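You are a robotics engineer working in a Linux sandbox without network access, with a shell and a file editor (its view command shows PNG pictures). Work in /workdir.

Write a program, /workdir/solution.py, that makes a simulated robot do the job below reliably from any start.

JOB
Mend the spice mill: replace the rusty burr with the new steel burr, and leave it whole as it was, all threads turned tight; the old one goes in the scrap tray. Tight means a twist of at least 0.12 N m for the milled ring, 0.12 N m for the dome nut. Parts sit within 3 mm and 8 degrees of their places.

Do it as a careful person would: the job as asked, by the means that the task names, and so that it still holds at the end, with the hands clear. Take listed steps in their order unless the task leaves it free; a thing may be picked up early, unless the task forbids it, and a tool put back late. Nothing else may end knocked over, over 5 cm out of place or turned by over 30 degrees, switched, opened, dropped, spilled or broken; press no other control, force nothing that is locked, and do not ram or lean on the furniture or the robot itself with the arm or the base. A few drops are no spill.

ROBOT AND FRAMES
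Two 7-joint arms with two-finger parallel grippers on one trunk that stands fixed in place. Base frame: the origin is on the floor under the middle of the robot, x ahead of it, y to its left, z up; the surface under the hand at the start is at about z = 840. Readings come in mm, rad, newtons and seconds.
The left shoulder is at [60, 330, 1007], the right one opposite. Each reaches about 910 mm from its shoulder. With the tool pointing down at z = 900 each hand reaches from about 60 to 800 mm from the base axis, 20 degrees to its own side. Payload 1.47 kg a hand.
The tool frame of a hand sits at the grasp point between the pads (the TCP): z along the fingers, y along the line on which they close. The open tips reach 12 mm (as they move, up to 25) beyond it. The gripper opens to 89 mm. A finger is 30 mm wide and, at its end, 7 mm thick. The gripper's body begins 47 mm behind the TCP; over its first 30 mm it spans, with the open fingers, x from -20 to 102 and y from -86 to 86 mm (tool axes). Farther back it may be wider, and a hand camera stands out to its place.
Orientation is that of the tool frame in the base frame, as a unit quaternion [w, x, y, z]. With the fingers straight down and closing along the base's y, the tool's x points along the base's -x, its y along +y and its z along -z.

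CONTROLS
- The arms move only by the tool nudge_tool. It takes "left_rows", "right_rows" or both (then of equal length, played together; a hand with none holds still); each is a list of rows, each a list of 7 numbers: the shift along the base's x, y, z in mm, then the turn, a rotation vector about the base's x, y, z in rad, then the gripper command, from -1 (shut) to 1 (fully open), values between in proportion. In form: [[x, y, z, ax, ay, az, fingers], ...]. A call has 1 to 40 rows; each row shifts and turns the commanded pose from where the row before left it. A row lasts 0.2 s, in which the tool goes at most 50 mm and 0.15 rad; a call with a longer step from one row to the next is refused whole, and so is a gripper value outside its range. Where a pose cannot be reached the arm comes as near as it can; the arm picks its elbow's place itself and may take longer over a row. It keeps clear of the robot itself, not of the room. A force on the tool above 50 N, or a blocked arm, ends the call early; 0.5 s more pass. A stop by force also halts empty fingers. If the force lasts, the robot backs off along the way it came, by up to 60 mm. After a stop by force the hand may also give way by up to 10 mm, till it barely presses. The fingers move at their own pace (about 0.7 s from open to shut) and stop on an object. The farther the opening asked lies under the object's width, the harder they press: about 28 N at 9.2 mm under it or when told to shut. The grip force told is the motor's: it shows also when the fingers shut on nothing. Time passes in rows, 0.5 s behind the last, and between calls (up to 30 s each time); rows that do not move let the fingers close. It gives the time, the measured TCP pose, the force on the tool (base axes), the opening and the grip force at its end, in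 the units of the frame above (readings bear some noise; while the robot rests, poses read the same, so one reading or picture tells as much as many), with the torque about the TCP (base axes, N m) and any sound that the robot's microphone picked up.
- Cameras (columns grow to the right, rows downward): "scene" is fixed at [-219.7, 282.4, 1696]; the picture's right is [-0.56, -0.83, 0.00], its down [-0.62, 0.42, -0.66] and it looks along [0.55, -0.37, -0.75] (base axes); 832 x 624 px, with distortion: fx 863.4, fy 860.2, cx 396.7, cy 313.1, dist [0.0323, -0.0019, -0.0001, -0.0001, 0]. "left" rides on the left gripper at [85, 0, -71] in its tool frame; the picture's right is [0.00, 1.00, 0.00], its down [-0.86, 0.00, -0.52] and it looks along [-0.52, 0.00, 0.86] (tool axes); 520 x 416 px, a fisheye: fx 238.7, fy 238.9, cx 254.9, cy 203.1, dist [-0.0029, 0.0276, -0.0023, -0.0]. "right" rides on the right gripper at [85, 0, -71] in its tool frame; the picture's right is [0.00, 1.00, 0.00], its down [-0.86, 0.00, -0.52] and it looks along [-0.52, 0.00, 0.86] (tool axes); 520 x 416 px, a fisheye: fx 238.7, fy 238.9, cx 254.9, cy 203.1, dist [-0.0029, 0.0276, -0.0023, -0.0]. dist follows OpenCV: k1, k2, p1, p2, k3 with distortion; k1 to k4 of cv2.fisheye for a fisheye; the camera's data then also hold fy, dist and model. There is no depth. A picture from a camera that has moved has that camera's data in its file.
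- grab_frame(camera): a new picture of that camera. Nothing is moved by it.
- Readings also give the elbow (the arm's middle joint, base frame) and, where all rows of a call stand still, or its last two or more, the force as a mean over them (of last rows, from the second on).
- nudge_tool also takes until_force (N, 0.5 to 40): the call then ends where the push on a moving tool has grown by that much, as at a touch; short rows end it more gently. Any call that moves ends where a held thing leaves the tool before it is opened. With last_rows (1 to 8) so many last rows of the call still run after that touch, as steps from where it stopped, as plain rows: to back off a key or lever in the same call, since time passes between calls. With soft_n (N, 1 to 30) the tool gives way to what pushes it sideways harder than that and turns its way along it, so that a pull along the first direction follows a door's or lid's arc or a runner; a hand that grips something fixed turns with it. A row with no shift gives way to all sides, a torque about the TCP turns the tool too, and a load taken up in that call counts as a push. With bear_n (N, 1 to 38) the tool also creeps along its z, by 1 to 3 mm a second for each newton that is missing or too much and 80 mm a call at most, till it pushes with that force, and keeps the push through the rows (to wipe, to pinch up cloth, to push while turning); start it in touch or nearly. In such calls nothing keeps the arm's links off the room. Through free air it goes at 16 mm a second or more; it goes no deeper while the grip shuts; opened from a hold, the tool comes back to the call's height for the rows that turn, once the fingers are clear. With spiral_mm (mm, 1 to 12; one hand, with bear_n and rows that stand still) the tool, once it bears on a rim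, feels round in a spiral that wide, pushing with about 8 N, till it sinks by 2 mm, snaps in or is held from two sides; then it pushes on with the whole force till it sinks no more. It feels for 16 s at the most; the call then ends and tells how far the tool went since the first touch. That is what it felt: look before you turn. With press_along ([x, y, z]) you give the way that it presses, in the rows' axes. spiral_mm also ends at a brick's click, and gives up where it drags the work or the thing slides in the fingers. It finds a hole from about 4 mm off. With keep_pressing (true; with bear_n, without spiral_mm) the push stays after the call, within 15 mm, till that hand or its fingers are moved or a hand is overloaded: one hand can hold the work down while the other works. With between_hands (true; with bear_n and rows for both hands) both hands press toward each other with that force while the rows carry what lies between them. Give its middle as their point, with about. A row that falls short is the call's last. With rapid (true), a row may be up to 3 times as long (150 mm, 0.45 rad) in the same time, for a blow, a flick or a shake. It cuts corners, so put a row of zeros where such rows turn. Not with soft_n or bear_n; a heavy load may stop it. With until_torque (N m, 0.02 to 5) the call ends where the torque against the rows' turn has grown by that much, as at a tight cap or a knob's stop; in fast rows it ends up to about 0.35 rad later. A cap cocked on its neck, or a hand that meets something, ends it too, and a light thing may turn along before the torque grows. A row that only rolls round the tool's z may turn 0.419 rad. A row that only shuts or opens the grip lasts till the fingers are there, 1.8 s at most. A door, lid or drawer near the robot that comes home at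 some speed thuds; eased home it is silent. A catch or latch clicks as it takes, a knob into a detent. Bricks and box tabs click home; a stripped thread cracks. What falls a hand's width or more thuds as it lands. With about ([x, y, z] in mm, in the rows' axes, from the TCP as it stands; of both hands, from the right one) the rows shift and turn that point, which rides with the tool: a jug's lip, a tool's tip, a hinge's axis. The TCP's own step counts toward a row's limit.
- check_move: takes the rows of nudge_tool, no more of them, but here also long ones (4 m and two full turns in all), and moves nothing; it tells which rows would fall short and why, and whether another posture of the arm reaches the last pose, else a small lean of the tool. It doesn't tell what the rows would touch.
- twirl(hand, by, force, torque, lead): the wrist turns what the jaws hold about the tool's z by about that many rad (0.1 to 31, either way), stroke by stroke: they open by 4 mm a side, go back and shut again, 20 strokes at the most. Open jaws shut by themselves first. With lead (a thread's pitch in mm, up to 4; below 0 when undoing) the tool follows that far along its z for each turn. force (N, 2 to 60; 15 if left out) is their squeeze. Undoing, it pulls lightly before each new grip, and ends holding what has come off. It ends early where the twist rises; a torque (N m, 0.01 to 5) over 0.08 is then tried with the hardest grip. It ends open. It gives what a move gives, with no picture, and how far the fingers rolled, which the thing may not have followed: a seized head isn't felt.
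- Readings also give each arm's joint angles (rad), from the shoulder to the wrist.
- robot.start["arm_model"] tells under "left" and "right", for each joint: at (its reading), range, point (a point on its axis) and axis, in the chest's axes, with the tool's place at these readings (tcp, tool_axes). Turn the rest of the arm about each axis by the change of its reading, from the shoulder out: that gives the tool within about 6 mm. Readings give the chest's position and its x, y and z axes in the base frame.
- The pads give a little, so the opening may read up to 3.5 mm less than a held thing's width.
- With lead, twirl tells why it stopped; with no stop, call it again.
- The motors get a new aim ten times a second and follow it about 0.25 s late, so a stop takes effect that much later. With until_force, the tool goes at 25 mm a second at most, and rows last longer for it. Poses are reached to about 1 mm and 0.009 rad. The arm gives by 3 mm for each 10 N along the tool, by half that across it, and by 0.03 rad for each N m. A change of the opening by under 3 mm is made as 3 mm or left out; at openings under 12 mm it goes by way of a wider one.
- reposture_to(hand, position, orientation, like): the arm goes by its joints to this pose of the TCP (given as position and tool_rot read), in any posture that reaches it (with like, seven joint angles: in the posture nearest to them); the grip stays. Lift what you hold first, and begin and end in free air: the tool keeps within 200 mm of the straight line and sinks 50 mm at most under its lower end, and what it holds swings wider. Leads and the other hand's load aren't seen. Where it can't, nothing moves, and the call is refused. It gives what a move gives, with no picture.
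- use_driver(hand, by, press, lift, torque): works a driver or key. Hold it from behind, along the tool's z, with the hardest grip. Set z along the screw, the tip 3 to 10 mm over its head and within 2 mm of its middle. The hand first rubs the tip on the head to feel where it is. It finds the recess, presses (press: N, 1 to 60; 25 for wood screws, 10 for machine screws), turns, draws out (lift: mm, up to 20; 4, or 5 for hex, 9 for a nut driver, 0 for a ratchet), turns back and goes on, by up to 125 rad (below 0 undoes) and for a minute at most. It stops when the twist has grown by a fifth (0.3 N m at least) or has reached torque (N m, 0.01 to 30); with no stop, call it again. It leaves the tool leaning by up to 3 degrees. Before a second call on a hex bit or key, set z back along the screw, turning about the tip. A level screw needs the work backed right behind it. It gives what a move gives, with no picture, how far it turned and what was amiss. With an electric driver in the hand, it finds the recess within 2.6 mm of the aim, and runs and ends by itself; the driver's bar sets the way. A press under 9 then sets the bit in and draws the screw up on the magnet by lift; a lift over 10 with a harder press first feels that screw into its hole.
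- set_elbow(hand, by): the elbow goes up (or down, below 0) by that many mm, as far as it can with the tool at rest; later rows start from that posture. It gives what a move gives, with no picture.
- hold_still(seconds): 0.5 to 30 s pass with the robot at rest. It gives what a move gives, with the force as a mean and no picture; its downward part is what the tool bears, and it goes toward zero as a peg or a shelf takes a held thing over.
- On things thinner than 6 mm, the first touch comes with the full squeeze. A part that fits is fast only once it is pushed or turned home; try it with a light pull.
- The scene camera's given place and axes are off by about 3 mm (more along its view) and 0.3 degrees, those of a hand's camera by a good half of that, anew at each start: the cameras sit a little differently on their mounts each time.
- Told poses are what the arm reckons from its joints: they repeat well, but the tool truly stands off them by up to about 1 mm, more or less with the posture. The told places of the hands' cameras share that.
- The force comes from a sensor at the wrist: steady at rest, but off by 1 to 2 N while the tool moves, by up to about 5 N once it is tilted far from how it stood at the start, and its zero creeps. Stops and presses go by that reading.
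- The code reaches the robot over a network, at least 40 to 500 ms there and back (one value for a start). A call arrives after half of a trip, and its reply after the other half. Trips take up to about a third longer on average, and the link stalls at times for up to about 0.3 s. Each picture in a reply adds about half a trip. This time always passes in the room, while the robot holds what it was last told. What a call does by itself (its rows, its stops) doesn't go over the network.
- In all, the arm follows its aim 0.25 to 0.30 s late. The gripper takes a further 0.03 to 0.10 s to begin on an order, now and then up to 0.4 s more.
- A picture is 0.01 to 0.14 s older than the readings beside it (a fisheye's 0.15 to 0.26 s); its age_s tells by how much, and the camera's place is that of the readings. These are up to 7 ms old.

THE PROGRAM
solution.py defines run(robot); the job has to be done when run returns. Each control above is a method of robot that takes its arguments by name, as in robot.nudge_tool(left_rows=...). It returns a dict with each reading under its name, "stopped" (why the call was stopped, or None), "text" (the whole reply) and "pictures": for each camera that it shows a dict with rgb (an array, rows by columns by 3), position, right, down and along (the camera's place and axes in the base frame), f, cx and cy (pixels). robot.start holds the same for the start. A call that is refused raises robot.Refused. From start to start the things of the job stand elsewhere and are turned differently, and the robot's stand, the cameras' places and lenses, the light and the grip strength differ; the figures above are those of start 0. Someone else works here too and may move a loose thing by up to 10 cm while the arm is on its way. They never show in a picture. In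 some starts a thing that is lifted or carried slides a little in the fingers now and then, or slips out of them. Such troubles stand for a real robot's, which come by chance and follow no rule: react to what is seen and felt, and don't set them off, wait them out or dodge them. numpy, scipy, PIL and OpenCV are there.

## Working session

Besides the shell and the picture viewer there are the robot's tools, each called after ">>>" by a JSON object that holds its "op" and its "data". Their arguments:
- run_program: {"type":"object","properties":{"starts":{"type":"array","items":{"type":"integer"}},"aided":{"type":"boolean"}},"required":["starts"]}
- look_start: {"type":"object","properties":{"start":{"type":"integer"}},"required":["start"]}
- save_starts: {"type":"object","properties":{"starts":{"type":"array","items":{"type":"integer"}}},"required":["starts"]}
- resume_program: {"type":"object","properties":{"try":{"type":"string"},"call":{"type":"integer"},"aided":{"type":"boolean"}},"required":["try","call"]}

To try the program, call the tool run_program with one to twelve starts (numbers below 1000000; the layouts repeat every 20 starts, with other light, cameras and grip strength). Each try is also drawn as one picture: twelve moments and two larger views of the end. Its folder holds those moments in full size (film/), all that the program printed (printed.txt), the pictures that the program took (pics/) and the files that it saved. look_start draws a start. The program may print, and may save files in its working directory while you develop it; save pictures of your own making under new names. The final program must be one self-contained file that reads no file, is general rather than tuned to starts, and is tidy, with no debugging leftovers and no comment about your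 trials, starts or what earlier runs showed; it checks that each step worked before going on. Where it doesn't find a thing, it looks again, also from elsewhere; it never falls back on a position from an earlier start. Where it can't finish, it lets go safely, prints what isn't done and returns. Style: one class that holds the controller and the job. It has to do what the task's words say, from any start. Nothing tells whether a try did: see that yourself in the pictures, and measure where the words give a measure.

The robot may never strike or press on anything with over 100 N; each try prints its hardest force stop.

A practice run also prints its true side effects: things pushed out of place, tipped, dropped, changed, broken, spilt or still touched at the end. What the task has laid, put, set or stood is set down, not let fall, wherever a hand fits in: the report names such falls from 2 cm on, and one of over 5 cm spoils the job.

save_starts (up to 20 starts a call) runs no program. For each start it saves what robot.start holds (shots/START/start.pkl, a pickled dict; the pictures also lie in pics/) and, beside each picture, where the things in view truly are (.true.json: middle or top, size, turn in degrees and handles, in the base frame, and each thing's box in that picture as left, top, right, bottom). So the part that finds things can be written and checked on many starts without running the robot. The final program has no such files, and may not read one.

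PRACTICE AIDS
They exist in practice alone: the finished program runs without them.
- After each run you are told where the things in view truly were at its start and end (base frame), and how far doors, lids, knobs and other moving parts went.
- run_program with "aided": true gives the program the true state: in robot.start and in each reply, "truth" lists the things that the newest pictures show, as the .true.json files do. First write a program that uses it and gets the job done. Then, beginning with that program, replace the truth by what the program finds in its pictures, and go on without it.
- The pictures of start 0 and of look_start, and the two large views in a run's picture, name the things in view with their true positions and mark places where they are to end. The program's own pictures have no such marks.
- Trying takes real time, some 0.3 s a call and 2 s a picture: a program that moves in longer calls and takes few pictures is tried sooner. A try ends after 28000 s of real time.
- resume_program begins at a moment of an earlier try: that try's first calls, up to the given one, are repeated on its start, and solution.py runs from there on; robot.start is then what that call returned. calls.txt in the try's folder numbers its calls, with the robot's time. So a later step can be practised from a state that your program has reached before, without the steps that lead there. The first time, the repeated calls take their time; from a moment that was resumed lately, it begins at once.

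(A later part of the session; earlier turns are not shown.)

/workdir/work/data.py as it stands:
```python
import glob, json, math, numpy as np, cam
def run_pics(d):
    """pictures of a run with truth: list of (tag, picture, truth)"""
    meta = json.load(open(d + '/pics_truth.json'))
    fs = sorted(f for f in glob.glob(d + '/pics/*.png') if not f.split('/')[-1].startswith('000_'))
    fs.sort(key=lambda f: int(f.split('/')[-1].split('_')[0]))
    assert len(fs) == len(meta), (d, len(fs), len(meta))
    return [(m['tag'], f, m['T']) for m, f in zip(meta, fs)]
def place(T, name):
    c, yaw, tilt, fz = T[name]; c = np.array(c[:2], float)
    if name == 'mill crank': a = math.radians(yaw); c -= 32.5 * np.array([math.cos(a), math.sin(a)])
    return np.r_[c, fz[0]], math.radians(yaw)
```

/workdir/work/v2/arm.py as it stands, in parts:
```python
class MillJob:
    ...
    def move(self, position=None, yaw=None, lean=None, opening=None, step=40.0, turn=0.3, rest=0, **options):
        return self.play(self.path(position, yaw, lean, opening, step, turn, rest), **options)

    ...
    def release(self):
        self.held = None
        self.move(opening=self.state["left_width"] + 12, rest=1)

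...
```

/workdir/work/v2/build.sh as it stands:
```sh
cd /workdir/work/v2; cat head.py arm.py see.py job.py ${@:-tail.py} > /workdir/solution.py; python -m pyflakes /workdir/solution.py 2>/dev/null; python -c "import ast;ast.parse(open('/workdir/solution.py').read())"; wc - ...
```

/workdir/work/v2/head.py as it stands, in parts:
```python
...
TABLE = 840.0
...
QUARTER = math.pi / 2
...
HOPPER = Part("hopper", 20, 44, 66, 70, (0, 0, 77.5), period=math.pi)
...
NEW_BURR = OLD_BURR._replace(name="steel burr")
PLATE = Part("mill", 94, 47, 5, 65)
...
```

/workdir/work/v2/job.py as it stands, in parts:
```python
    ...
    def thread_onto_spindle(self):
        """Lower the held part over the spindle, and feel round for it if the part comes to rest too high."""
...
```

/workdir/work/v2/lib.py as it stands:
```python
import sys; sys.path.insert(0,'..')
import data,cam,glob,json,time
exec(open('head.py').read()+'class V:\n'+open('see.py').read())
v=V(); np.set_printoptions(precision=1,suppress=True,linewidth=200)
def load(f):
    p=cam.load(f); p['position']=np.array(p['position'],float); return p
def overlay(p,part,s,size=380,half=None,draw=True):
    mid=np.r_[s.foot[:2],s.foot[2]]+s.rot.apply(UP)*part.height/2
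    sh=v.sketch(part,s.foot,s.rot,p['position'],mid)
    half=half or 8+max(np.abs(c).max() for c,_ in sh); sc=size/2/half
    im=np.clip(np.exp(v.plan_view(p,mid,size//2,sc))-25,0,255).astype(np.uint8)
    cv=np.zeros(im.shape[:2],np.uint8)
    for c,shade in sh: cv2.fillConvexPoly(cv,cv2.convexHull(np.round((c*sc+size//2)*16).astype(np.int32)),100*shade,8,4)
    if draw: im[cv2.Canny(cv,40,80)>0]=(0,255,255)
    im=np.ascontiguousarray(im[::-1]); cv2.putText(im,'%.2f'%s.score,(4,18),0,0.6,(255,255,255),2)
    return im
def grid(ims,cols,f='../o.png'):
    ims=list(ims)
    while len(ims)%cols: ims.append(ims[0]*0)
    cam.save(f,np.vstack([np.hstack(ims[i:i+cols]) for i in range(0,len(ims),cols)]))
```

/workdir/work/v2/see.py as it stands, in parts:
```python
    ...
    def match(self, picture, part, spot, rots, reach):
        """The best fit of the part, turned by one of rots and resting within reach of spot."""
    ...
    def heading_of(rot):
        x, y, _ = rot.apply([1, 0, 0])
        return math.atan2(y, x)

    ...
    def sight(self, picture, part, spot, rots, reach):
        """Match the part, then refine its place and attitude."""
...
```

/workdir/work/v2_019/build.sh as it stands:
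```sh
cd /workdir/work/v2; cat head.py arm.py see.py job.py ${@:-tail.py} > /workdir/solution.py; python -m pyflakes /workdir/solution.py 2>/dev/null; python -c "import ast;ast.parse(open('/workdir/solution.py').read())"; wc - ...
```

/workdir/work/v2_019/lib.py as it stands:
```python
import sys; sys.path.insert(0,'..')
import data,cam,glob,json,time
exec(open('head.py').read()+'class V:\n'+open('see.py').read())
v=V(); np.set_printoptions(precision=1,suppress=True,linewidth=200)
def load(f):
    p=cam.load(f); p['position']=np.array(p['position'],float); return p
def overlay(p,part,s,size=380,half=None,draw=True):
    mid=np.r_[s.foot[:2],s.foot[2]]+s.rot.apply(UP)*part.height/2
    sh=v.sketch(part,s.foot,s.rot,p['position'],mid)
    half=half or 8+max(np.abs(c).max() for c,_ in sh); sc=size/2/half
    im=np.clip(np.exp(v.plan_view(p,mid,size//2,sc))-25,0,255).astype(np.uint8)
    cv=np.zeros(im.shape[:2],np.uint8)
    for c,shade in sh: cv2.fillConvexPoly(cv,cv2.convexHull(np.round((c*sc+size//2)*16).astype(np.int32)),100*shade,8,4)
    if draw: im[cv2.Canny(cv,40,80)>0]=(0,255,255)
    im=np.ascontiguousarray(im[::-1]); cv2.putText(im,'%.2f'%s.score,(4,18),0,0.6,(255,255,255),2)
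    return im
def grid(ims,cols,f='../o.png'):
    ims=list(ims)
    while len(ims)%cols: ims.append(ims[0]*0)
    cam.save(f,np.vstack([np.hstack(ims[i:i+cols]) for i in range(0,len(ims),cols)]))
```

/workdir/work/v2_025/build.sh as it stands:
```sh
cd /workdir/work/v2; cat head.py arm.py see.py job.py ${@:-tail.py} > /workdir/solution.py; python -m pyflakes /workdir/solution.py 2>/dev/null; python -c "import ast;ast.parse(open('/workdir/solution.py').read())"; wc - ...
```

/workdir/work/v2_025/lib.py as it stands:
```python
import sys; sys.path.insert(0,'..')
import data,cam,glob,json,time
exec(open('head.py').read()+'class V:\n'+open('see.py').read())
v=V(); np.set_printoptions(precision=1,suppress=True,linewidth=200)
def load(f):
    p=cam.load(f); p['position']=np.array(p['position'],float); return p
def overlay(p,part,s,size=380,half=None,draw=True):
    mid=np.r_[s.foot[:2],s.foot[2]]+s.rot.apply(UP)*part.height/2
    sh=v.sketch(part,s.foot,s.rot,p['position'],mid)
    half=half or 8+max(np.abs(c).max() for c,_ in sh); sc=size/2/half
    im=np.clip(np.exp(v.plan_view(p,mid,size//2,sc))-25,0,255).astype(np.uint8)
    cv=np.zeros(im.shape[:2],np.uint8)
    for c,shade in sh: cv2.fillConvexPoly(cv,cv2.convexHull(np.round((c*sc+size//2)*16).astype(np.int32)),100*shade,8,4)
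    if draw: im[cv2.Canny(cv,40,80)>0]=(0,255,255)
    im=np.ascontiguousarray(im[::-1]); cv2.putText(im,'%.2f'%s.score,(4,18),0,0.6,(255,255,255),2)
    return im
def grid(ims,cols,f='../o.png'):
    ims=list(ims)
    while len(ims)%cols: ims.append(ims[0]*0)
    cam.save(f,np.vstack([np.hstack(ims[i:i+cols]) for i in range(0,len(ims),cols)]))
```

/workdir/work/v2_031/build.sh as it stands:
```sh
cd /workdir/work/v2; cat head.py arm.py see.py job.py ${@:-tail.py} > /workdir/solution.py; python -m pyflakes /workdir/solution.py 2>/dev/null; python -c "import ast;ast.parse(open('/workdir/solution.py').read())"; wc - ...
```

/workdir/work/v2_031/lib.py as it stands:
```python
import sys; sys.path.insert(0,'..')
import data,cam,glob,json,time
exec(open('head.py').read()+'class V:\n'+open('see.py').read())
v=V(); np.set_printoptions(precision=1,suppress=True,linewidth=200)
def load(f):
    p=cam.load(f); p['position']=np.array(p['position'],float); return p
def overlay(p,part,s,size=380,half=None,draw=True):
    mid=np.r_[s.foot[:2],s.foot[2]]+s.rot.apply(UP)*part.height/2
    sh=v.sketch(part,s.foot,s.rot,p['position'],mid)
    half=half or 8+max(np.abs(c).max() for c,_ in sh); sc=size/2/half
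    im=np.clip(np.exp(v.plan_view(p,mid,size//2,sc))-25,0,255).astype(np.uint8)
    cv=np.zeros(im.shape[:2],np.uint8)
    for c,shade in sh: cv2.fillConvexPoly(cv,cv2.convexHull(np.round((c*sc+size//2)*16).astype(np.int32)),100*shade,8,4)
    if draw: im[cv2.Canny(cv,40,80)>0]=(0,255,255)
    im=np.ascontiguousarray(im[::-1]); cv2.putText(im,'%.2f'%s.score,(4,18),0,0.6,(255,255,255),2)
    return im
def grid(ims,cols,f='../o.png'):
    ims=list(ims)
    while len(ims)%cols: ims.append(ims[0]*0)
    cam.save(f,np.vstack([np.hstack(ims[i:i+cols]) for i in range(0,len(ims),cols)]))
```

```bash
cd /workdir/work/v2; sed -n '255,374p' /workdir/runs/036_start53/calls.txt | awk '{printf "%s:%s%s ", $1,$2,($4=="nudge_tool"?"":"["$4"]")}'; echo; python - <<'EOF'
from lib import *
fs=sorted(glob.glob('/workdir/runs/036_start53/pics/*_left.png'),key=lambda f:int(f.split('/')[-1].split('_')[0]))
ims=[]
for f in fs:
    p=load(f)
    if abs(p['position'][0]-370)<10 and abs(p['position'][1]+115)<10 and p['position'][2]<1160:
        out=[]
        for fl in (910,920):
            s=v.sight(p,HOPPER,np.array([370,-30.,fl]),[Rotation.from_euler('z',QUARTER)],15); out.append('%.3f %s'%(s.score,s.foot))
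        print(f.split('/')[-1],p['position'],out)
        if s.score>0.45: ims.append(overlay(p,HOPPER,s,size=400))
grid(ims[-4:],4)
EOF
```

```text
255:467.1 256:468.1 257:468.1[grab_frame] 258:468.4[check_move] 259:470.6 260:472.0 261:473.0 262:473.0[grab_frame] 263:473.2[check_move] 264:474.5 265:475.3 266:477.3 267:478.5 268:479.7 269:481.7 270:484.7 271:485.5 272:486.9 273:487.7 274:488.5 275:492.2 276:498.0 277:499.1 278:500.1 279:501.9 280:502.7 281:503.7 282:503.8[grab_frame] 283:504.0[check_move] 284:507.0 285:508.2 286:509.2 287:509.3[grab_frame] 288:510.3[check_move] 289:511.6 290:512.5 291:513.3 292:514.7 293:515.5 294:516.7 295:517.9 296:519.9 297:524.3 298:525.1 299:526.5 300:527.3 301:528.1 302:536.8 303:538.5 304:539.5 305:541.1 306:542.4 307:543.4 308:543.5[grab_frame] 309:544.8 310:545.8 311:545.9[grab_frame] 312:547.5 313:548.9 314:549.7 315:550.5 316:551.7 317:556.3 318:557.2 319:558.6 320:567.2 321:568.3 322:578.5 323:579.5 324:583.5 325:584.7 326:585.7 327:587.1 328:587.9 329:588.9 330:589.0[grab_frame] 331:590.6 332:590.6[grab_frame] 333:592.2 334:593.6 335:594.9 336:599.5 337:600.2 338:601.6 339:610.6 340:627.8 341:629.0 342:630.0 343:631.4 344:632.2 345:633.2 346:633.3[grab_frame] 347:634.9 348:634.9[grab_frame] 349:636.5 350:637.3 351:638.3 352:639.7 353:640.5 354:641.9 355:646.5 356:647.3 357:648.7 358:649.5 359:650.3 360:658.9 361:660.0 362:666.3 363:667.4 364:671.5 365:672.5 366:689.7 367:690.9 368:691.9 369:693.3 370:694.7 371:695.7 372:695.8[grab_frame] 373:697.5 374:698.9 
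005_left.png [ 367.3 -115.4 1148. ] ['0.610 [368.3 -29.7 910. ]', '0.627 [368.6 -34.5 920. ]']
042_left.png [ 368.2 -112.6 1146.9] ['0.629 [368.6 -29.7 910. ]', '0.635 [368.8 -34.5 920. ]']
101_left.png [ 369.1 -113.7 1146.9] ['0.671 [368.9 -29.5 910. ]', '0.701 [369.  -34.5 920. ]']
109_left.png [ 369.1 -113.  1147.2] ['0.677 [368.3 -29.5 910. ]', '0.703 [368.8 -34.4 920. ]']
137_left.png [ 368.8 -114.  1146.6] ['0.689 [368.5 -29.5 910. ]', '0.714 [368.8 -34.6 920. ]']
195_left.png [ 367.5 -112.2 1147.7] ['0.778 [368.7 -29.1 910. ]', '0.806 [368.8 -34.1 920. ]']
218_left.png [ 369.4 -113.4 1146.5] ['0.299 [363.6 -47.  910. ]', '0.227 [368.9 -43.4 920. ]']
235_left.png [ 369.  -109.2 1147. ] ['0.294 [363.2 -45.7 910. ]', '0.245 [361.1 -51.4 920. ]']
295_left.png [ 368.  -108.8 1146.6] ['0.305 [363.1 -46.  910. ]', '0.224 [367.8 -43.9 920. ]']
321_left.png [ 368.9 -109.1 1145.9] ['0.301 [362.9 -46.8 910. ]', '0.222 [368.9 -43.1 920. ]']
349_left.png [ 368.9 -109.2 1146.5] ['0.761 [368.9 -29.4 910. ]', '0.791 [369.1 -34.2 920. ]']
352_left.png [ 369.6 -113.7 1146.4] ['0.763 [369.  -29.2 910. ]', '0.785 [369.3 -34.4 920. ]']
372_left.png [ 369.2 -113.8 1147.3] ['0.761 [368.6 -29.2 910. ]', '0.798 [368.9 -34.2 920. ]']
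374_left.png [ 369.2 -113.8 1147.3] ['0.762 [368.6 -29.1 910. ]', '0.801 [368.9 -34.2 920. ]']
389_left.png [ 368.1 -115.4 1147.6] ['0.764 [368.2 -29.7 910. ]', '0.793 [368.5 -34.8 920. ]']
391_left.png [ 368.1 -115.4 1147.7] ['0.764 [368.1 -29.7 910. ]', '0.793 [368.4 -34.7 920. ]']
417_left.png [ 367.6 -112.7 1146.1] ['0.761 [368.2 -29.4 910. ]', '0.789 [368.4 -34.3 920. ]']
```

View /workdir/work/o.png

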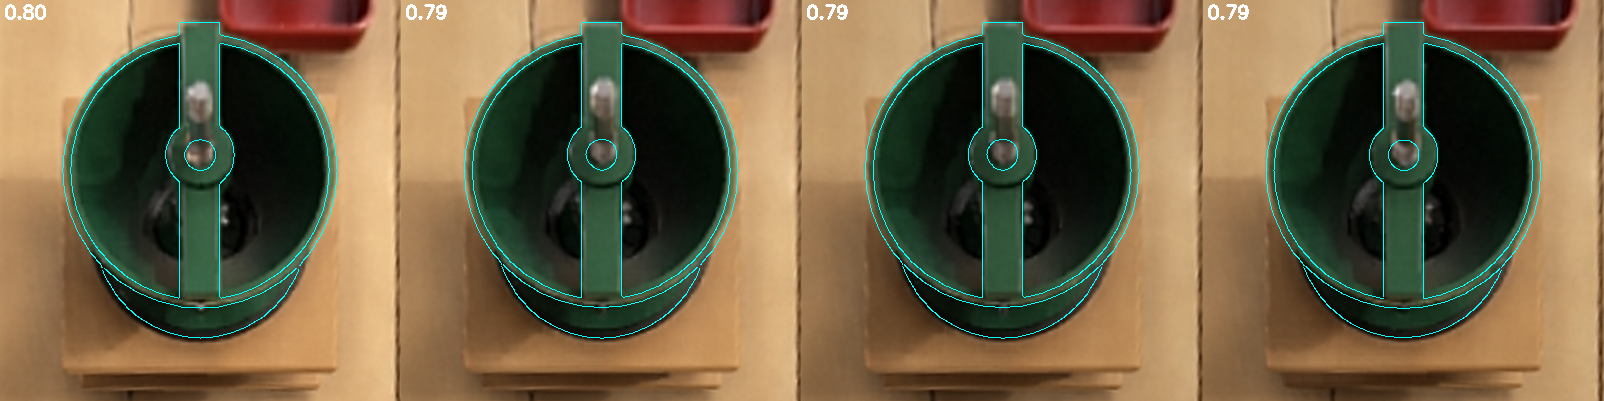

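```bash
cd /workdir/work/v2; cat > t16.py <<'EOF'
from lib import *
import re
def peak(p,xy,mark):
    fl=np.arange(-12,19,3.); sc=[]; pos=np.array(xy,float)
    for d in fl:
        s=v.match(p,mark,np.r_[xy,TABLE+mark.seat+d],[Rotation.from_euler('z',QUARTER)],15); sc.append(s.score)
    sc=np.array(sc); i=sc.argmax(); w=np.clip(sc-(sc.max()-0.08),0,None)
    return (w@fl)/w.sum(),sc.max()
for d in sorted(glob.glob('/workdir/runs/03[56]_*')):
    fs=sorted(glob.glob(d+'/pics/*_left.png'),key=lambda f:int(f.split('/')[-1].split('_')[0])); out=[]; ax=None
    for f in fs[1:]:
        c=json.load(open(f[:-3]+'json'))
        if not(1140<c['position'][2]<1155) or abs(c['right'][0])<0.99: continue
        xy=np.array(c['position'][:2])+[0,-85*np.sign(c['right'][0])]
        if ax is None or len(out)<2: ax=xy
        if np.linalg.norm(xy-ax)>15: continue
        p=load(f); h,s=peak(p,xy,HOPPER)
        if s>0.5: out.append('%.1f'%h)
        else:
            h,s=peak(p,xy,PLATE)
            if s>0.6: out.append('p%.1f'%h)
    print(d[-7:],*out,flush=True)
EOF
time python t16.py
```

```text
start40 1.3 1.6 1.9 1.9 1.9 1.8 1.9 p1.1 p0.7 p1.4 p1.8 1.7 1.9 2.0 1.7
start41 -0.2 0.1 0.1 0.5 0.3 0.7 0.8 p-0.2 p-0.6 p0.2 p0.4 0.9 0.7 0.9 0.4
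start42 0.6 0.9 1.3 1.4 1.0 1.4 1.4 p0.4 p0.3 p0.8 p0.7 1.2 1.2 0.8 1.2
start43 -0.1 0.4 -0.1 -0.2 0.9 0.4 0.6 0.7 0.5 p0.1 p0.1 p0.3 p0.4 0.5 0.6 0.3 0.3
start44 1.0 1.3 1.1 1.1 1.1 1.4 1.2 p0.2 p0.6 p0.8 p1.3 1.2 1.4 1.4 0.9
start45 1.6 1.9 1.3 1.5 1.5 1.5 1.0 p0.4 p0.6 p1.4 p1.3 1.5 1.4 1.6 1.3
start46 4.7 4.6 4.3 4.7 5.0 5.3 4.8 p4.4 p4.2 p4.7 p4.6 5.2 5.0 4.7 4.9 5.2 4.5
start47 -1.1 -0.4 -1.2 -0.7 -1.1 -0.3 -0.9 p-1.1 p-1.5 p-1.0 p-1.0 -0.6 -0.6 -0.9 -0.8
start48 0.0 1.0 0.0 -0.1 -0.1 0.4 1.2 p0.4 p-0.1 p0.7 p0.2 1.2 0.9 0.6 0.4
start49 1.6 2.1 1.7 1.9 1.7 2.1 2.1 p1.3 p0.8 p1.6 p1.5 2.1 1.6 1.9 1.6
start50 2.3 2.5
start51 -1.9 -2.8 -1.7 -2.4 -1.4 -1.5 -1.9 -1.7 p-2.6 p-2.6 p-2.3 p-2.3 -1.3 -1.3 -1.6 -1.7
start52 3.6 3.1 2.8 2.7 2.8 3.3 3.2 p2.4 p2.4 p2.9 p2.8 3.6 3.3 3.3 3.5
start53 5.4 5.1 5.0 5.6 5.4 5.3 5.5 p5.0 p4.7 p5.1 p5.2 5.4 5.4 5.7 5.8 5.6 5.5 5.6
start54 -1.4 -1.5 -1.5 -2.0 -1.7 -1.6 -1.8 p-1.9 p-2.2
start55 1.6 1.8 1.3 2.1 1.9 2.4 1.8 p1.0 p1.4 p1.3 p1.4 2.2 1.9 1.9 1.9
start56 1.8 2.2 1.9 2.1 2.1 2.2 2.1 p1.5 p1.4 p1.8 p1.7 2.3 2.2 2.2 1.8
start57 0.5 1.7 0.7 0.9 1.2 1.6 1.4 p0.9 p-0.1 p0.6 p0.7 2.0 1.4 1.8 1.0
start58 -0.5 -0.3 -0.3 -0.0 -0.5 0.3 0.1 p-0.5 p-1.0 p-0.7 p-0.9 0.0 0.7 -0.1 -0.3
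start59 0.4 1.0 0.3 -0.1 0.2 0.4 0.2 p0.3 p0.0 p0.2 p0.6 0.9 0.6 0.4 -0.2
real	2m48.989s
user	2m33.518s
sys	0m23.025s
```

```bash
cd /workdir/work/v2; cat > e7.py <<'EOF'

def run(robot):
    r = robot.start
    def short(t): return ' | '.join(l for l in t.split('\n') if not l.startswith(('right', 'chest')))[:900]
    print('\nSTART', short(r['text']))
    job = MillJob(robot); job.on_mill = {}
    print('yaw', job.yaw, job.lean)
    job.opening = r['left_width']
    for k in range(2):
        job.move(np.r_[job.aim[:2], 1055], step=15); print('UP', short(job.state['text']))
EOF
sh build.sh e7.py; python - <<'EOF'
from lib import *
for d in ('036_start54','036_start59'):
    fs=sorted(glob.glob('/workdir/runs/%s/pics/*_left.png'%d),key=lambda f:int(f.split('/')[-1].split('_')[0]))
    print(d)
    for f in fs[1:]:
        c=json.load(open(f[:-3]+'json'))
        if not(1140<c['position'][2]<1155) or abs(c['right'][0])<0.99 or c['position'][1]>-200: continue
        p=load(f); ss=[v.sight(p,m,np.array([370,-180.,TABLE+m.seat]),[Rotation.from_euler('z',QUARTER)],15) for m in (HOPPER,PLATE)]
        s=max(ss,key=lambda s:s.score)
        print('  ',f.split('/')[-1],c.get('clock',''),p['position'],'%.2f'%s.score,s.foot,'%.1f'%math.degrees(v.heading_of(s.rot)))
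EOF
```

```text
1016 /workdir/solution.py
036_start54
   005_left.png  [ 364.6 -266.6 1146.6] 0.67 [ 369.7 -179.7  910. ] 90.7
   045_left.png  [ 367.  -263.  1146.1] 0.67 [ 369.4 -180.   910. ] 90.0
   105_left.png  [ 370.4 -262.5 1146.2] 0.72 [ 371.7 -179.1  910. ] 93.0
   113_left.png  [ 370.1 -262.9 1146.6] 0.72 [ 371.5 -177.6  910. ] 93.0
   141_left.png  [ 371.3 -261.3 1147.1] 0.75 [ 371.4 -179.3  910. ] 93.0
   202_left.png  [ 372.1 -262.4 1146.9] 0.85 [ 371.5 -178.5  910. ] 92.2
   225_left.png  [ 371.9 -261.9 1147. ] 0.84 [ 371.5 -177.9  905. ] 90.0
   243_left.png  [ 371.  -262.2 1147.3] 0.91 [ 371.2 -177.7  905. ] 90.0
036_start59
   005_left.png  [ 369.9 -263.3 1145.9] 0.68 [ 371.2 -179.8  910. ] 90.0
   049_left.png  [ 369.7 -261.5 1145.5] 0.69 [ 371.2 -179.8  910. ] 90.0
   114_left.png  [ 372.9 -260.1 1146.5] 0.71 [ 374.1 -173.7  910. ] 96.8
   122_left.png  [ 372.7 -260.4 1146.8] 0.72 [ 374.1 -173.4  910. ] 96.8
   147_left.png  [ 373.  -258.6 1146.9] 0.74 [ 374.  -173.8  910. ] 96.0
   210_left.png  [ 372.9 -257.8 1146.5] 0.85 [ 374.  -173.9  910. ] 96.0
   231_left.png  [ 373.2 -259.9 1147.3] 0.83 [ 373.9 -173.9  905. ] 90.0
   249_left.png  [ 373.2 -259.  1147.4] 0.90 [ 373.9 -173.7  905. ] 90.0
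   307_left.png  [ 373.1 -259.3 1146.3] 0.90 [ 373.9 -173.9  905. ] 90.0
   361_left.png  [ 373.6 -259.1 1146.4] 0.82 [ 374.1 -173.9  905. ] 90.0
   390_left.png  [ 373.6 -259.7 1146.4] 0.83 [ 374.6 -173.6  910. ] 96.8
   451_left.png  [ 373.2 -258.4 1146.2] 0.73 [ 374.5 -174.   910. ] 96.8
   475_left.png  [ 372.5 -257.6 1147. ] 0.71 [ 374.2 -173.6  910. ] 95.2
   546_left.png  [ 374.1 -259.3 1146. ] 0.63 [ 374.2 -174.1  910. ] 96.0
```

>>> {"op": "resume_program", "data": {"try": "036_start54", "call": 259, "aided": true}}

```text
start 54: the program ran to its end; ended at 552 s after 2 calls; force stops 0; side effects: none; picture: runs/038_start54/film.png
truly, at the start (base frame, mm): new steel burr middle [282.0, 71.0, 854.0], turned -115.0 degrees; brass spacer middle [370.0, -180.0, 950.0], turned -90.0 degrees; mill hopper middle [370.0, -180.0, 943.0], turned -90.0 degrees; mill crank middle [370.0, -212.0, 1002.0], turned -90.0 degrees; milled ring middle [370.0, -180.0, 981.0], turned -90.0 degrees; dome nut middle [370.0, -180.0, 1007.0], turned -90.0 degrees; rusty burr middle [370.0, -180.0, 924.0], turned -90.0 degrees; scrap top [420.0, -10.0, 844.0], turned -90.0 degrees; spice mill base middle [370.0, -180.0, 923.0], turned -90.0 degrees; scrap tray middle [420.0, -10.0, 851.0], turned -90.0 degrees
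truly, at the end (base frame, mm): new steel burr middle [371.0, -177.0, 924.0], turned -120.0 degrees; brass spacer middle [443.0, 101.0, 851.0], turned -87.0 degrees; mill hopper middle [382.0, 291.0, 873.0], turned -88.0 degrees; mill crank middle [304.0, 179.0, 856.0], turned -86.0 degrees; milled ring middle [391.0, 172.0, 845.0], turned -47.0 degrees; dome nut middle [364.0, 97.0, 850.0], turned -48.0 degrees; rusty burr middle [419.0, -11.0, 858.0], turned -88.0 degrees; scrap top [420.0, -10.0, 844.0], turned -90.0 degrees; spice mill base middle [372.0, -177.0, 923.0], turned -87.0 degrees; scrap tray middle [420.0, -10.0, 851.0], turned -90.0 degrees; walnut middle [602.0, -48.0, 857.0], turned -166.0 degrees; nut bowl middle [630.0, -30.0, 859.0], turned 90.0 degrees; walnut middle [645.0, -38.0, 859.0], turned -31.0 degrees; walnut middle [630.0, 4.0, 857.0], turned 86.0 degrees; spice mill leaflet middle [320.0, -475.0, 840.0], turned -90.0 degrees

START clock: 548.5 | left_position: [372.9, -170.0, 955.2] | left_tool_rot: [0.189, 0.685, -0.677, 0.191] | left_force: [-0.2, 0.0, 0.1] | left_mean force: [-0.11, 0.09, 0.05] | left_torque: [0.02, -0.04, 0.01] | left_width: 29.0 | left_grasp_force: 0.1 | left_joint angles: [0.801, 0.159, 0.155, 2.051, 0.559, 0.545, -1.037] | left_elbow: [122.0, 254.0, 1287.9] | left joints allow a turn about the tool's z of: [2.094, -4.189]
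yaw 1.5824554362801282 0.5441631775607539
UP clock: 550.9 | left_position: [367.3, -169.2, 1049.6] | left_tool_rot: [0.189, 0.684, -0.68, 0.183] | left_force: [-0.4, 0.2, -0.2] | left_torque: [-0.03, -0.05, 0.02] | left_width: 29.0 | left_grasp_force: 0.2 | left_joint angles: [0.787, 0.061, 0.143, 1.899, 0.436, 0.798, -0.885] | left_elbow: [103.9, 274.9, 1296.0] | left joints allow a turn about the tool's z of: [2.094, -3.84]
UP clock: 552.0 | left_position: [367.2, -169.3, 1049.1] | left_tool_rot: [0.19, 0.684, -0.68, 0.182] | left_force: [-0.2, 0.0, -0.2] | left_mean force: [-0.27, 0.13, -0.28] | left_torque: [-0.01, -0.03, 0.0] | left_width: 29.0 | left_grasp_force: 0.1 | left_joint angles: [0.787, 0.061, 0.143, 1.899, 0.438, 0.798, -0.885] | left_elbow: [103.9, 274.9, 1296.0] | left joints allow a turn about the tool's z of: [2.094, -3.84]
```

```bash
cd /workdir/work/v2; cat > e7.py <<'EOF'

def run(robot):
    r = robot.start
    def short(t): return ' | '.join(l.replace('left_', '') for l in t.split('\n') if not l.startswith(('right', 'chest', 'left joints allow', 'left_elbow', 'left_grasp')))[:620]
    print('\nSTART', short(r['text']))
    class W:
        start = r; Refused = robot.Refused
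        def nudge_tool(s, **k):
            rep = robot.nudge_tool(**k); T = {t['name']: t for t in rep.get('truth', [])}
            print('CALL', np.sum(k['left_rows'], 0)[:3].round(1), short(rep['text']), [(T[n]['centre'], T[n]['tilt']) for n in ('new steel burr', 'spice mill base') if n in T]); return rep
    job = MillJob(W()); job.on_mill = {}; job.axis = np.array([371.3, -177.8]); job.opening = 0
    job.held = NEW_BURR; job.held_width = 18; job.foot = np.array(NEW_BURR.hold)
    job.thread_onto_spindle(); job.release(); print('aim', job.aim)
    job.move(np.r_[job.aim[:2], 1055], step=15); print('aim', job.aim)
EOF
sh build.sh e7.py
```

```text
1020 /workdir/solution.py
```

>>> {"op": "resume_program", "data": {"try": "036_start54", "call": 255, "aided": true}}

```text
start 54: the program ran to its end; ended at 537 s after 6 calls; force stops 0; side effects: none; picture: runs/039_start54/film.png
truly, at the start (base frame, mm): new steel burr middle [282.0, 71.0, 854.0], turned -115.0 degrees; brass spacer middle [370.0, -180.0, 950.0], turned -90.0 degrees; mill hopper middle [370.0, -180.0, 943.0], turned -90.0 degrees; mill crank middle [370.0, -212.0, 1002.0], turned -90.0 degrees; milled ring middle [370.0, -180.0, 981.0], turned -90.0 degrees; dome nut middle [370.0, -180.0, 1007.0], turned -90.0 degrees; rusty burr middle [370.0, -180.0, 924.0], turned -90.0 degrees; scrap top [420.0, -10.0, 844.0], turned -90.0 degrees; spice mill base middle [370.0, -180.0, 923.0], turned -90.0 degrees; scrap tray middle [420.0, -10.0, 851.0], turned -90.0 degrees
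truly, at the end (base frame, mm): new steel burr middle [372.0, -178.0, 924.0], turned -116.0 degrees; brass spacer middle [443.0, 101.0, 851.0], turned -87.0 degrees; mill hopper middle [382.0, 291.0, 873.0], turned -88.0 degrees; mill crank middle [304.0, 179.0, 856.0], turned -86.0 degrees; milled ring middle [391.0, 172.0, 845.0], turned -47.0 degrees; dome nut middle [364.0, 97.0, 850.0], turned -48.0 degrees; rusty burr middle [419.0, -11.0, 858.0], turned -88.0 degrees; scrap top [420.0, -10.0, 844.0], turned -90.0 degrees; spice mill base middle [372.0, -177.0, 923.0], turned -88.0 degrees; scrap tray middle [420.0, -10.0, 851.0], turned -90.0 degrees; walnut middle [602.0, -48.0, 857.0], turned -166.0 degrees; nut bowl middle [630.0, -30.0, 859.0], turned 90.0 degrees; walnut middle [645.0, -38.0, 859.0], turned -31.0 degrees; walnut middle [630.0, 4.0, 857.0], turned 86.0 degrees; spice mill leaflet middle [320.0, -475.0, 840.0], turned -90.0 degrees
0.065, 0.082, 1.841, 0.414, 0.848, -0.867]
CALL [-0.9 -0.8  0. ] clock: 518.9 | position: [371.5, -172.0, 1068.1] | tool_rot: [-0.184, -0.682, 0.684, -0.183] | force: [-0.4, 0.1, -1.3] | torque: [-0.01, -0.06, 0.02] | width: 17.8 | joint angles: [0.841, 0.066, 0.084, 1.838, 0.41, 0.848, -0.862] [([370.0, -179.0, 1035.0], 0), ([372.0, -177.0, 923.0], 0)]
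CALL [  0.   0. -98.] clock: 523.8 | position: [372.2, -171.0, 1022.0] | tool_rot: [-0.183, -0.683, 0.684, -0.183] | force: [0.9, 0.2, -1.3] | torque: [-0.03, -0.08, 0.01] | width: 17.8 | joint angles: [0.838, 0.094, 0.096, 1.934, 0.45, 0.733, -0.92] | stopped in row 20 (left hand): the force on the tool changed by as much as was asked; the commanded pose now lies on the row's line, as far along as the tool got [([371.0, -178.0, 989.0], 3), ([372.0, -177.0, 923.0], 0)]
CALL [0. 0. 0.] clock: 531.2 | position: [373.8, -170.2, 956.8] | tool_rot: [-0.191, -0.682, 0.684, -0.178] | force: [-0.3, 0.2, 0.2] | mean force: [0.41, 0.72, 0.26] | torque: [-0.01, -0.07, 0.03] | width: 17.8 | joint angles: [0.819, 0.171, 0.126, 2.019, 0.548, 0.597, -1.038] | the left tool went since the first touch: [1.1, 0.5, -56.7] | stopped in row 4 (left hand): it sank and bears again, or is held from two sides; the commanded pose is now the measured one [([372.0, -178.0, 924.0], 0), ([372.0, -177.0, 923.0], 0)]
CALL [ 0.   0.  -3.9] clock: 532.7 | position: [373.4, -170.0, 956.8] | tool_rot: [-0.186, -0.679, 0.685, -0.186] | force: [-0.1, 0.2, 0.4] | torque: [-0.06, -0.05, 0.03] | width: 17.8 | joint angles: [0.822, 0.164, 0.127, 2.033, 0.543, 0.571, -1.038] | stopped in row 2 (left hand): the force on the tool changed by as much as was asked; the commanded pose now lies on the row's line, as far along as the tool got [([372.0, -178.0, 925.0], 0), ([372.0, -177.0, 923.0], 0)]
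CALL [0. 0. 0.] clock: 534.0 | position: [373.3, -170.0, 956.7] | tool_rot: [-0.186, -0.68, 0.685, -0.185] | force: [-0.4, 0.2, 0.4] | torque: [0.01, -0.07, 0.03] | width: 30.1 | joint angles: [0.822, 0.164, 0.127, 2.033, 0.541, 0.571, -1.038] [([372.0, -178.0, 924.0], 0), ([372.0, -177.0, 923.0], 0)]
aim [ 373.4 -170.   956.8]
CALL [ 0.   0.  98.2] clock: 536.4 | position: [374.3, -169.9, 1054.5] | tool_rot: [-0.186, -0.68, 0.685, -0.185] | force: [-0.5, 0.0, -0.2] | torque: [-0.01, -0.07, 0.03] | width: 30.1 | joint angles: [0.806, 0.072, 0.115, 1.873, 0.428, 0.812, -0.895] [([372.0, -178.0, 924.0], 0), ([372.0, -177.0, 923.0], 0)]
aim [ 373.4 -170.  1055. ]
```

```bash
cd /workdir/work/v2; ls; cat build.sh; cat ed.py; cat head.py
```

```text
a.txt
arm.py
b.txt
build.sh
dev.py
e.py
e1.py
e2.py
e2_full.py
e2p.py
e3.py
e4.py
e5.py
e6.py
e7.py
ed.py
head.py
job.py
lib.py
see.py
short.py
summ.py
t10.py
t11.py
t12.py
t13.py
t14.py
t15.py
t16.py
t4.py
t5.py
t6.py
t7.py
t8.py
t9.py
t_scan.py
tail.py
cd /workdir/work/v2; cat head.py arm.py see.py job.py ${@:-tail.py} > /workdir/solution.py; python -m pyflakes /workdir/solution.py 2>/dev/null; python -c "import ast;ast.parse(open('/workdir/solution.py').read())"; wc -l /workdir/solution.py
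def sub(f, a, b):
    s=open(f).read(); assert s.count(a)==1, (f,a,s.count(a)); open(f,'w').write(s.replace(a,b))
def between(f, a, b, new):
    s=open(f).read(); assert s.count(a)==1, (f,a,s.count(a)); i=s.index(a); j=s.index(b,i+len(a)); open(f,'w').write(s[:i]+new+s[j:])
"""Mend the spice mill: take it apart, swap the rusty burr for the steel one, and put it together again.

The left arm does the work. Things are found by matching their drawn outlines against the edges in the
pictures of its hand camera; the spindle's axis is then felt through the grips on the threaded parts.
"""
import contextlib
import itertools
import math
from collections import namedtuple

import cv2
import numpy as np
from scipy.spatial.transform import Rotation

TABLE = 840.0
SPINDLE_TOP = TABLE + 167.0
LOOKOUT = TABLE + 300.0                     # TCP height for an overview
PIN_HEIGHT = 10.0                           # of the pins that key the hopper
KNOB_REACH = 62.5                           # from the crank's hub to its knob
FULL_OPENING = 88.8
THREAD_TURNS = 6.0
WRIST_SWING = 2.2                           # rad to either side in a screwing stroke
TIGHT, FIRM = 0.12, 0.16                    # N m: the twist asked for, and the one aimed at
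CRANK_DROOP = math.radians(4.5)
CRANK_DRAG = math.radians(2)
RIGHTING_LEANS = math.radians(-8), math.radians(58)
SHIFTING_LEANS = np.radians([0, -20, 30, 45])
FAIR_MATCH, GOOD_MATCH = 0.42, 0.53
TIME_LIMIT = 1800.0
QUARTER = math.pi / 2
YAWS = [math.radians(degrees) for degrees in range(90, 316, 15)] + [math.radians(60)]
UP = np.array([0.0, 0.0, 1.0])
DOWN = Rotation.from_quat([0, 1, 0, 0])

# Sizes in mm. seat: height of the foot over the table in the whole mill. hold: the foot in tool axes when
# gripped. lean: the hand's tilt, which lets it reach down beside the spindle. period: the turn after which
# the thing looks the same again, 0 if it is round. topples: the (roll, pitch) in degrees at which it can lie.
Part = namedtuple("Part", "name width radius height seat hold lean pitch period topples",
                  defaults=(None, 0.0, 0.0, 0.0, ()))
NUT = Part("dome nut", 22, 11, 19, 158, (0, 0, 27.0), pitch=1.0, topples=((90, 0), (120, 0), (156, 0)))
CRANK = Part("crank", 18, 9, 12, 146, (0, 0, 26.8), period=math.tau, topples=((78, 2), (-78, 2), (180, -18)))
RING = Part("milled ring", 32, 16, 10, 136, (0, 0, 26.5), pitch=1.25, topples=((90, 0),))
HOPPER = Part("hopper", 20, 44, 66, 70, (0, 0, 77.5), period=math.pi)
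SPACER = Part("brass spacer", 16, 8, 21.5, 99, (0, 0, 33.0), topples=((90, 0),))
OLD_BURR = Part("rusty burr", 18, 17, 29, 70, (-18.75, 0, 44.5), math.radians(30), topples=((107, 0), (180, 0)))
NEW_BURR = OLD_BURR._replace(name="steel burr")
PLATE = Part("mill", 94, 47, 5, 65)
TRAY = Part("scrap tray", 80, 64, 22, 0)


def lathe(*profile, x=0.0):
    """Rings of points, one for each (radius, height)."""
    angles = np.linspace(0, math.tau, 40, endpoint=False)
    return np.vstack([np.c_[x + r * np.cos(angles), r * np.sin(angles), np.full(40, z)] for r, z in profile])


def slab(x0, x1, half_width, *heights):
    """Points over a level rectangle, once for each height."""
    grid = np.meshgrid(np.linspace(x0, x1, 7), np.linspace(-half_width, half_width, 7), heights)
    return np.stack(grid, -1).reshape(-1, 3)


# bodies: convex pieces. upper, lower: (piece, shade) painted on top when that end faces the camera.
# level: the height of the plainest edges.
Outline = namedtuple("Outline", "bodies upper lower level")
KNOB = lathe((5, 3.5), (5, 12), (10, 22), (10, 28), (7.5, 32), x=KNOB_REACH)
CRANK_ARM = slab(0, 68, 5, 0, 3.5)
OUTLINES = {
    NUT: Outline([lathe((11, 0), (11, 9)), lathe((10.3, 9), (10, 13), (8.3, 16.5), (4.5, 18.7))],
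                 [], [(lathe((11, 0)), 2), (lathe((3, 0)), 1)], 12),
    CRANK: Outline([lathe((8.6, 0), (8.6, 12)), CRANK_ARM, KNOB],
                   [(KNOB, 2), (lathe((8.6, 12)), 2), (lathe((3.3, 12)), 1)],
                   [(CRANK_ARM, 2), (lathe((8.6, 0)), 2), (lathe((3.3, 0)), 1)], 12),
    RING: Outline([lathe((16, 0), (16, 10))], [(lathe((15.7, 10)), 2), (lathe((4, 10)), 1)],
                  [(lathe((15.7, 0)), 2), (lathe((4, 0)), 1)], 10),
    HOPPER: Outline([lathe((43.5, 0), (43.5, 4)), lathe((26, 20), (43, 56))],
                    [(lathe((43, 56)), 2), (lathe((40.5, 56)), 1), (slab(-43.5, 43.5, 6, 60), 2),
                     (lathe((10, 66)), 2), (lathe((4.4, 66)), 1)], [], 60),
    SPACER: Outline([lathe((8, 0), (8, 21.5))], [(lathe((8, 21.5)), 2), (lathe((4.4, 21.5)), 1)],
                    [(lathe((8, 0)), 2), (lathe((4.4, 0)), 1)], 21.5),
    OLD_BURR: Outline([lathe((17, 0), (16.5, 6), (11.5, 18)), lathe((8.7, 18), (8.7, 29))],
                      [(lathe((8.7, 29)), 2), (lathe((4.4, 29)), 1)], [(lathe((17, 0)), 2), (lathe((4.4, 0)), 1)], 29),
    PLATE: Outline([lathe((47, 0), (47, 4.5))], [(lathe((22.5, 12)), 2), (lathe((19, 12)), 1)], [], 5),
    TRAY: Outline([np.array([p for p in slab(-49, 49, 39, 22) if abs(p[0]) == 49 or abs(p[1]) == 39])], [], [], 15),
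}
OUTLINES[NEW_BURR] = OUTLINES[OLD_BURR]
Sight = namedtuple("Sight", "score foot rot")       # score: the share of the outline that lies on edges
Grip = namedtuple("Grip", "tcp yaw lean width last_lean last_yaws")     # last: when the part is set down
MILL_BODY = np.vstack([slab(-65, 65, 65, 20, 65), lathe(*((4, z) for z in range(71, 168, 12)))])
```

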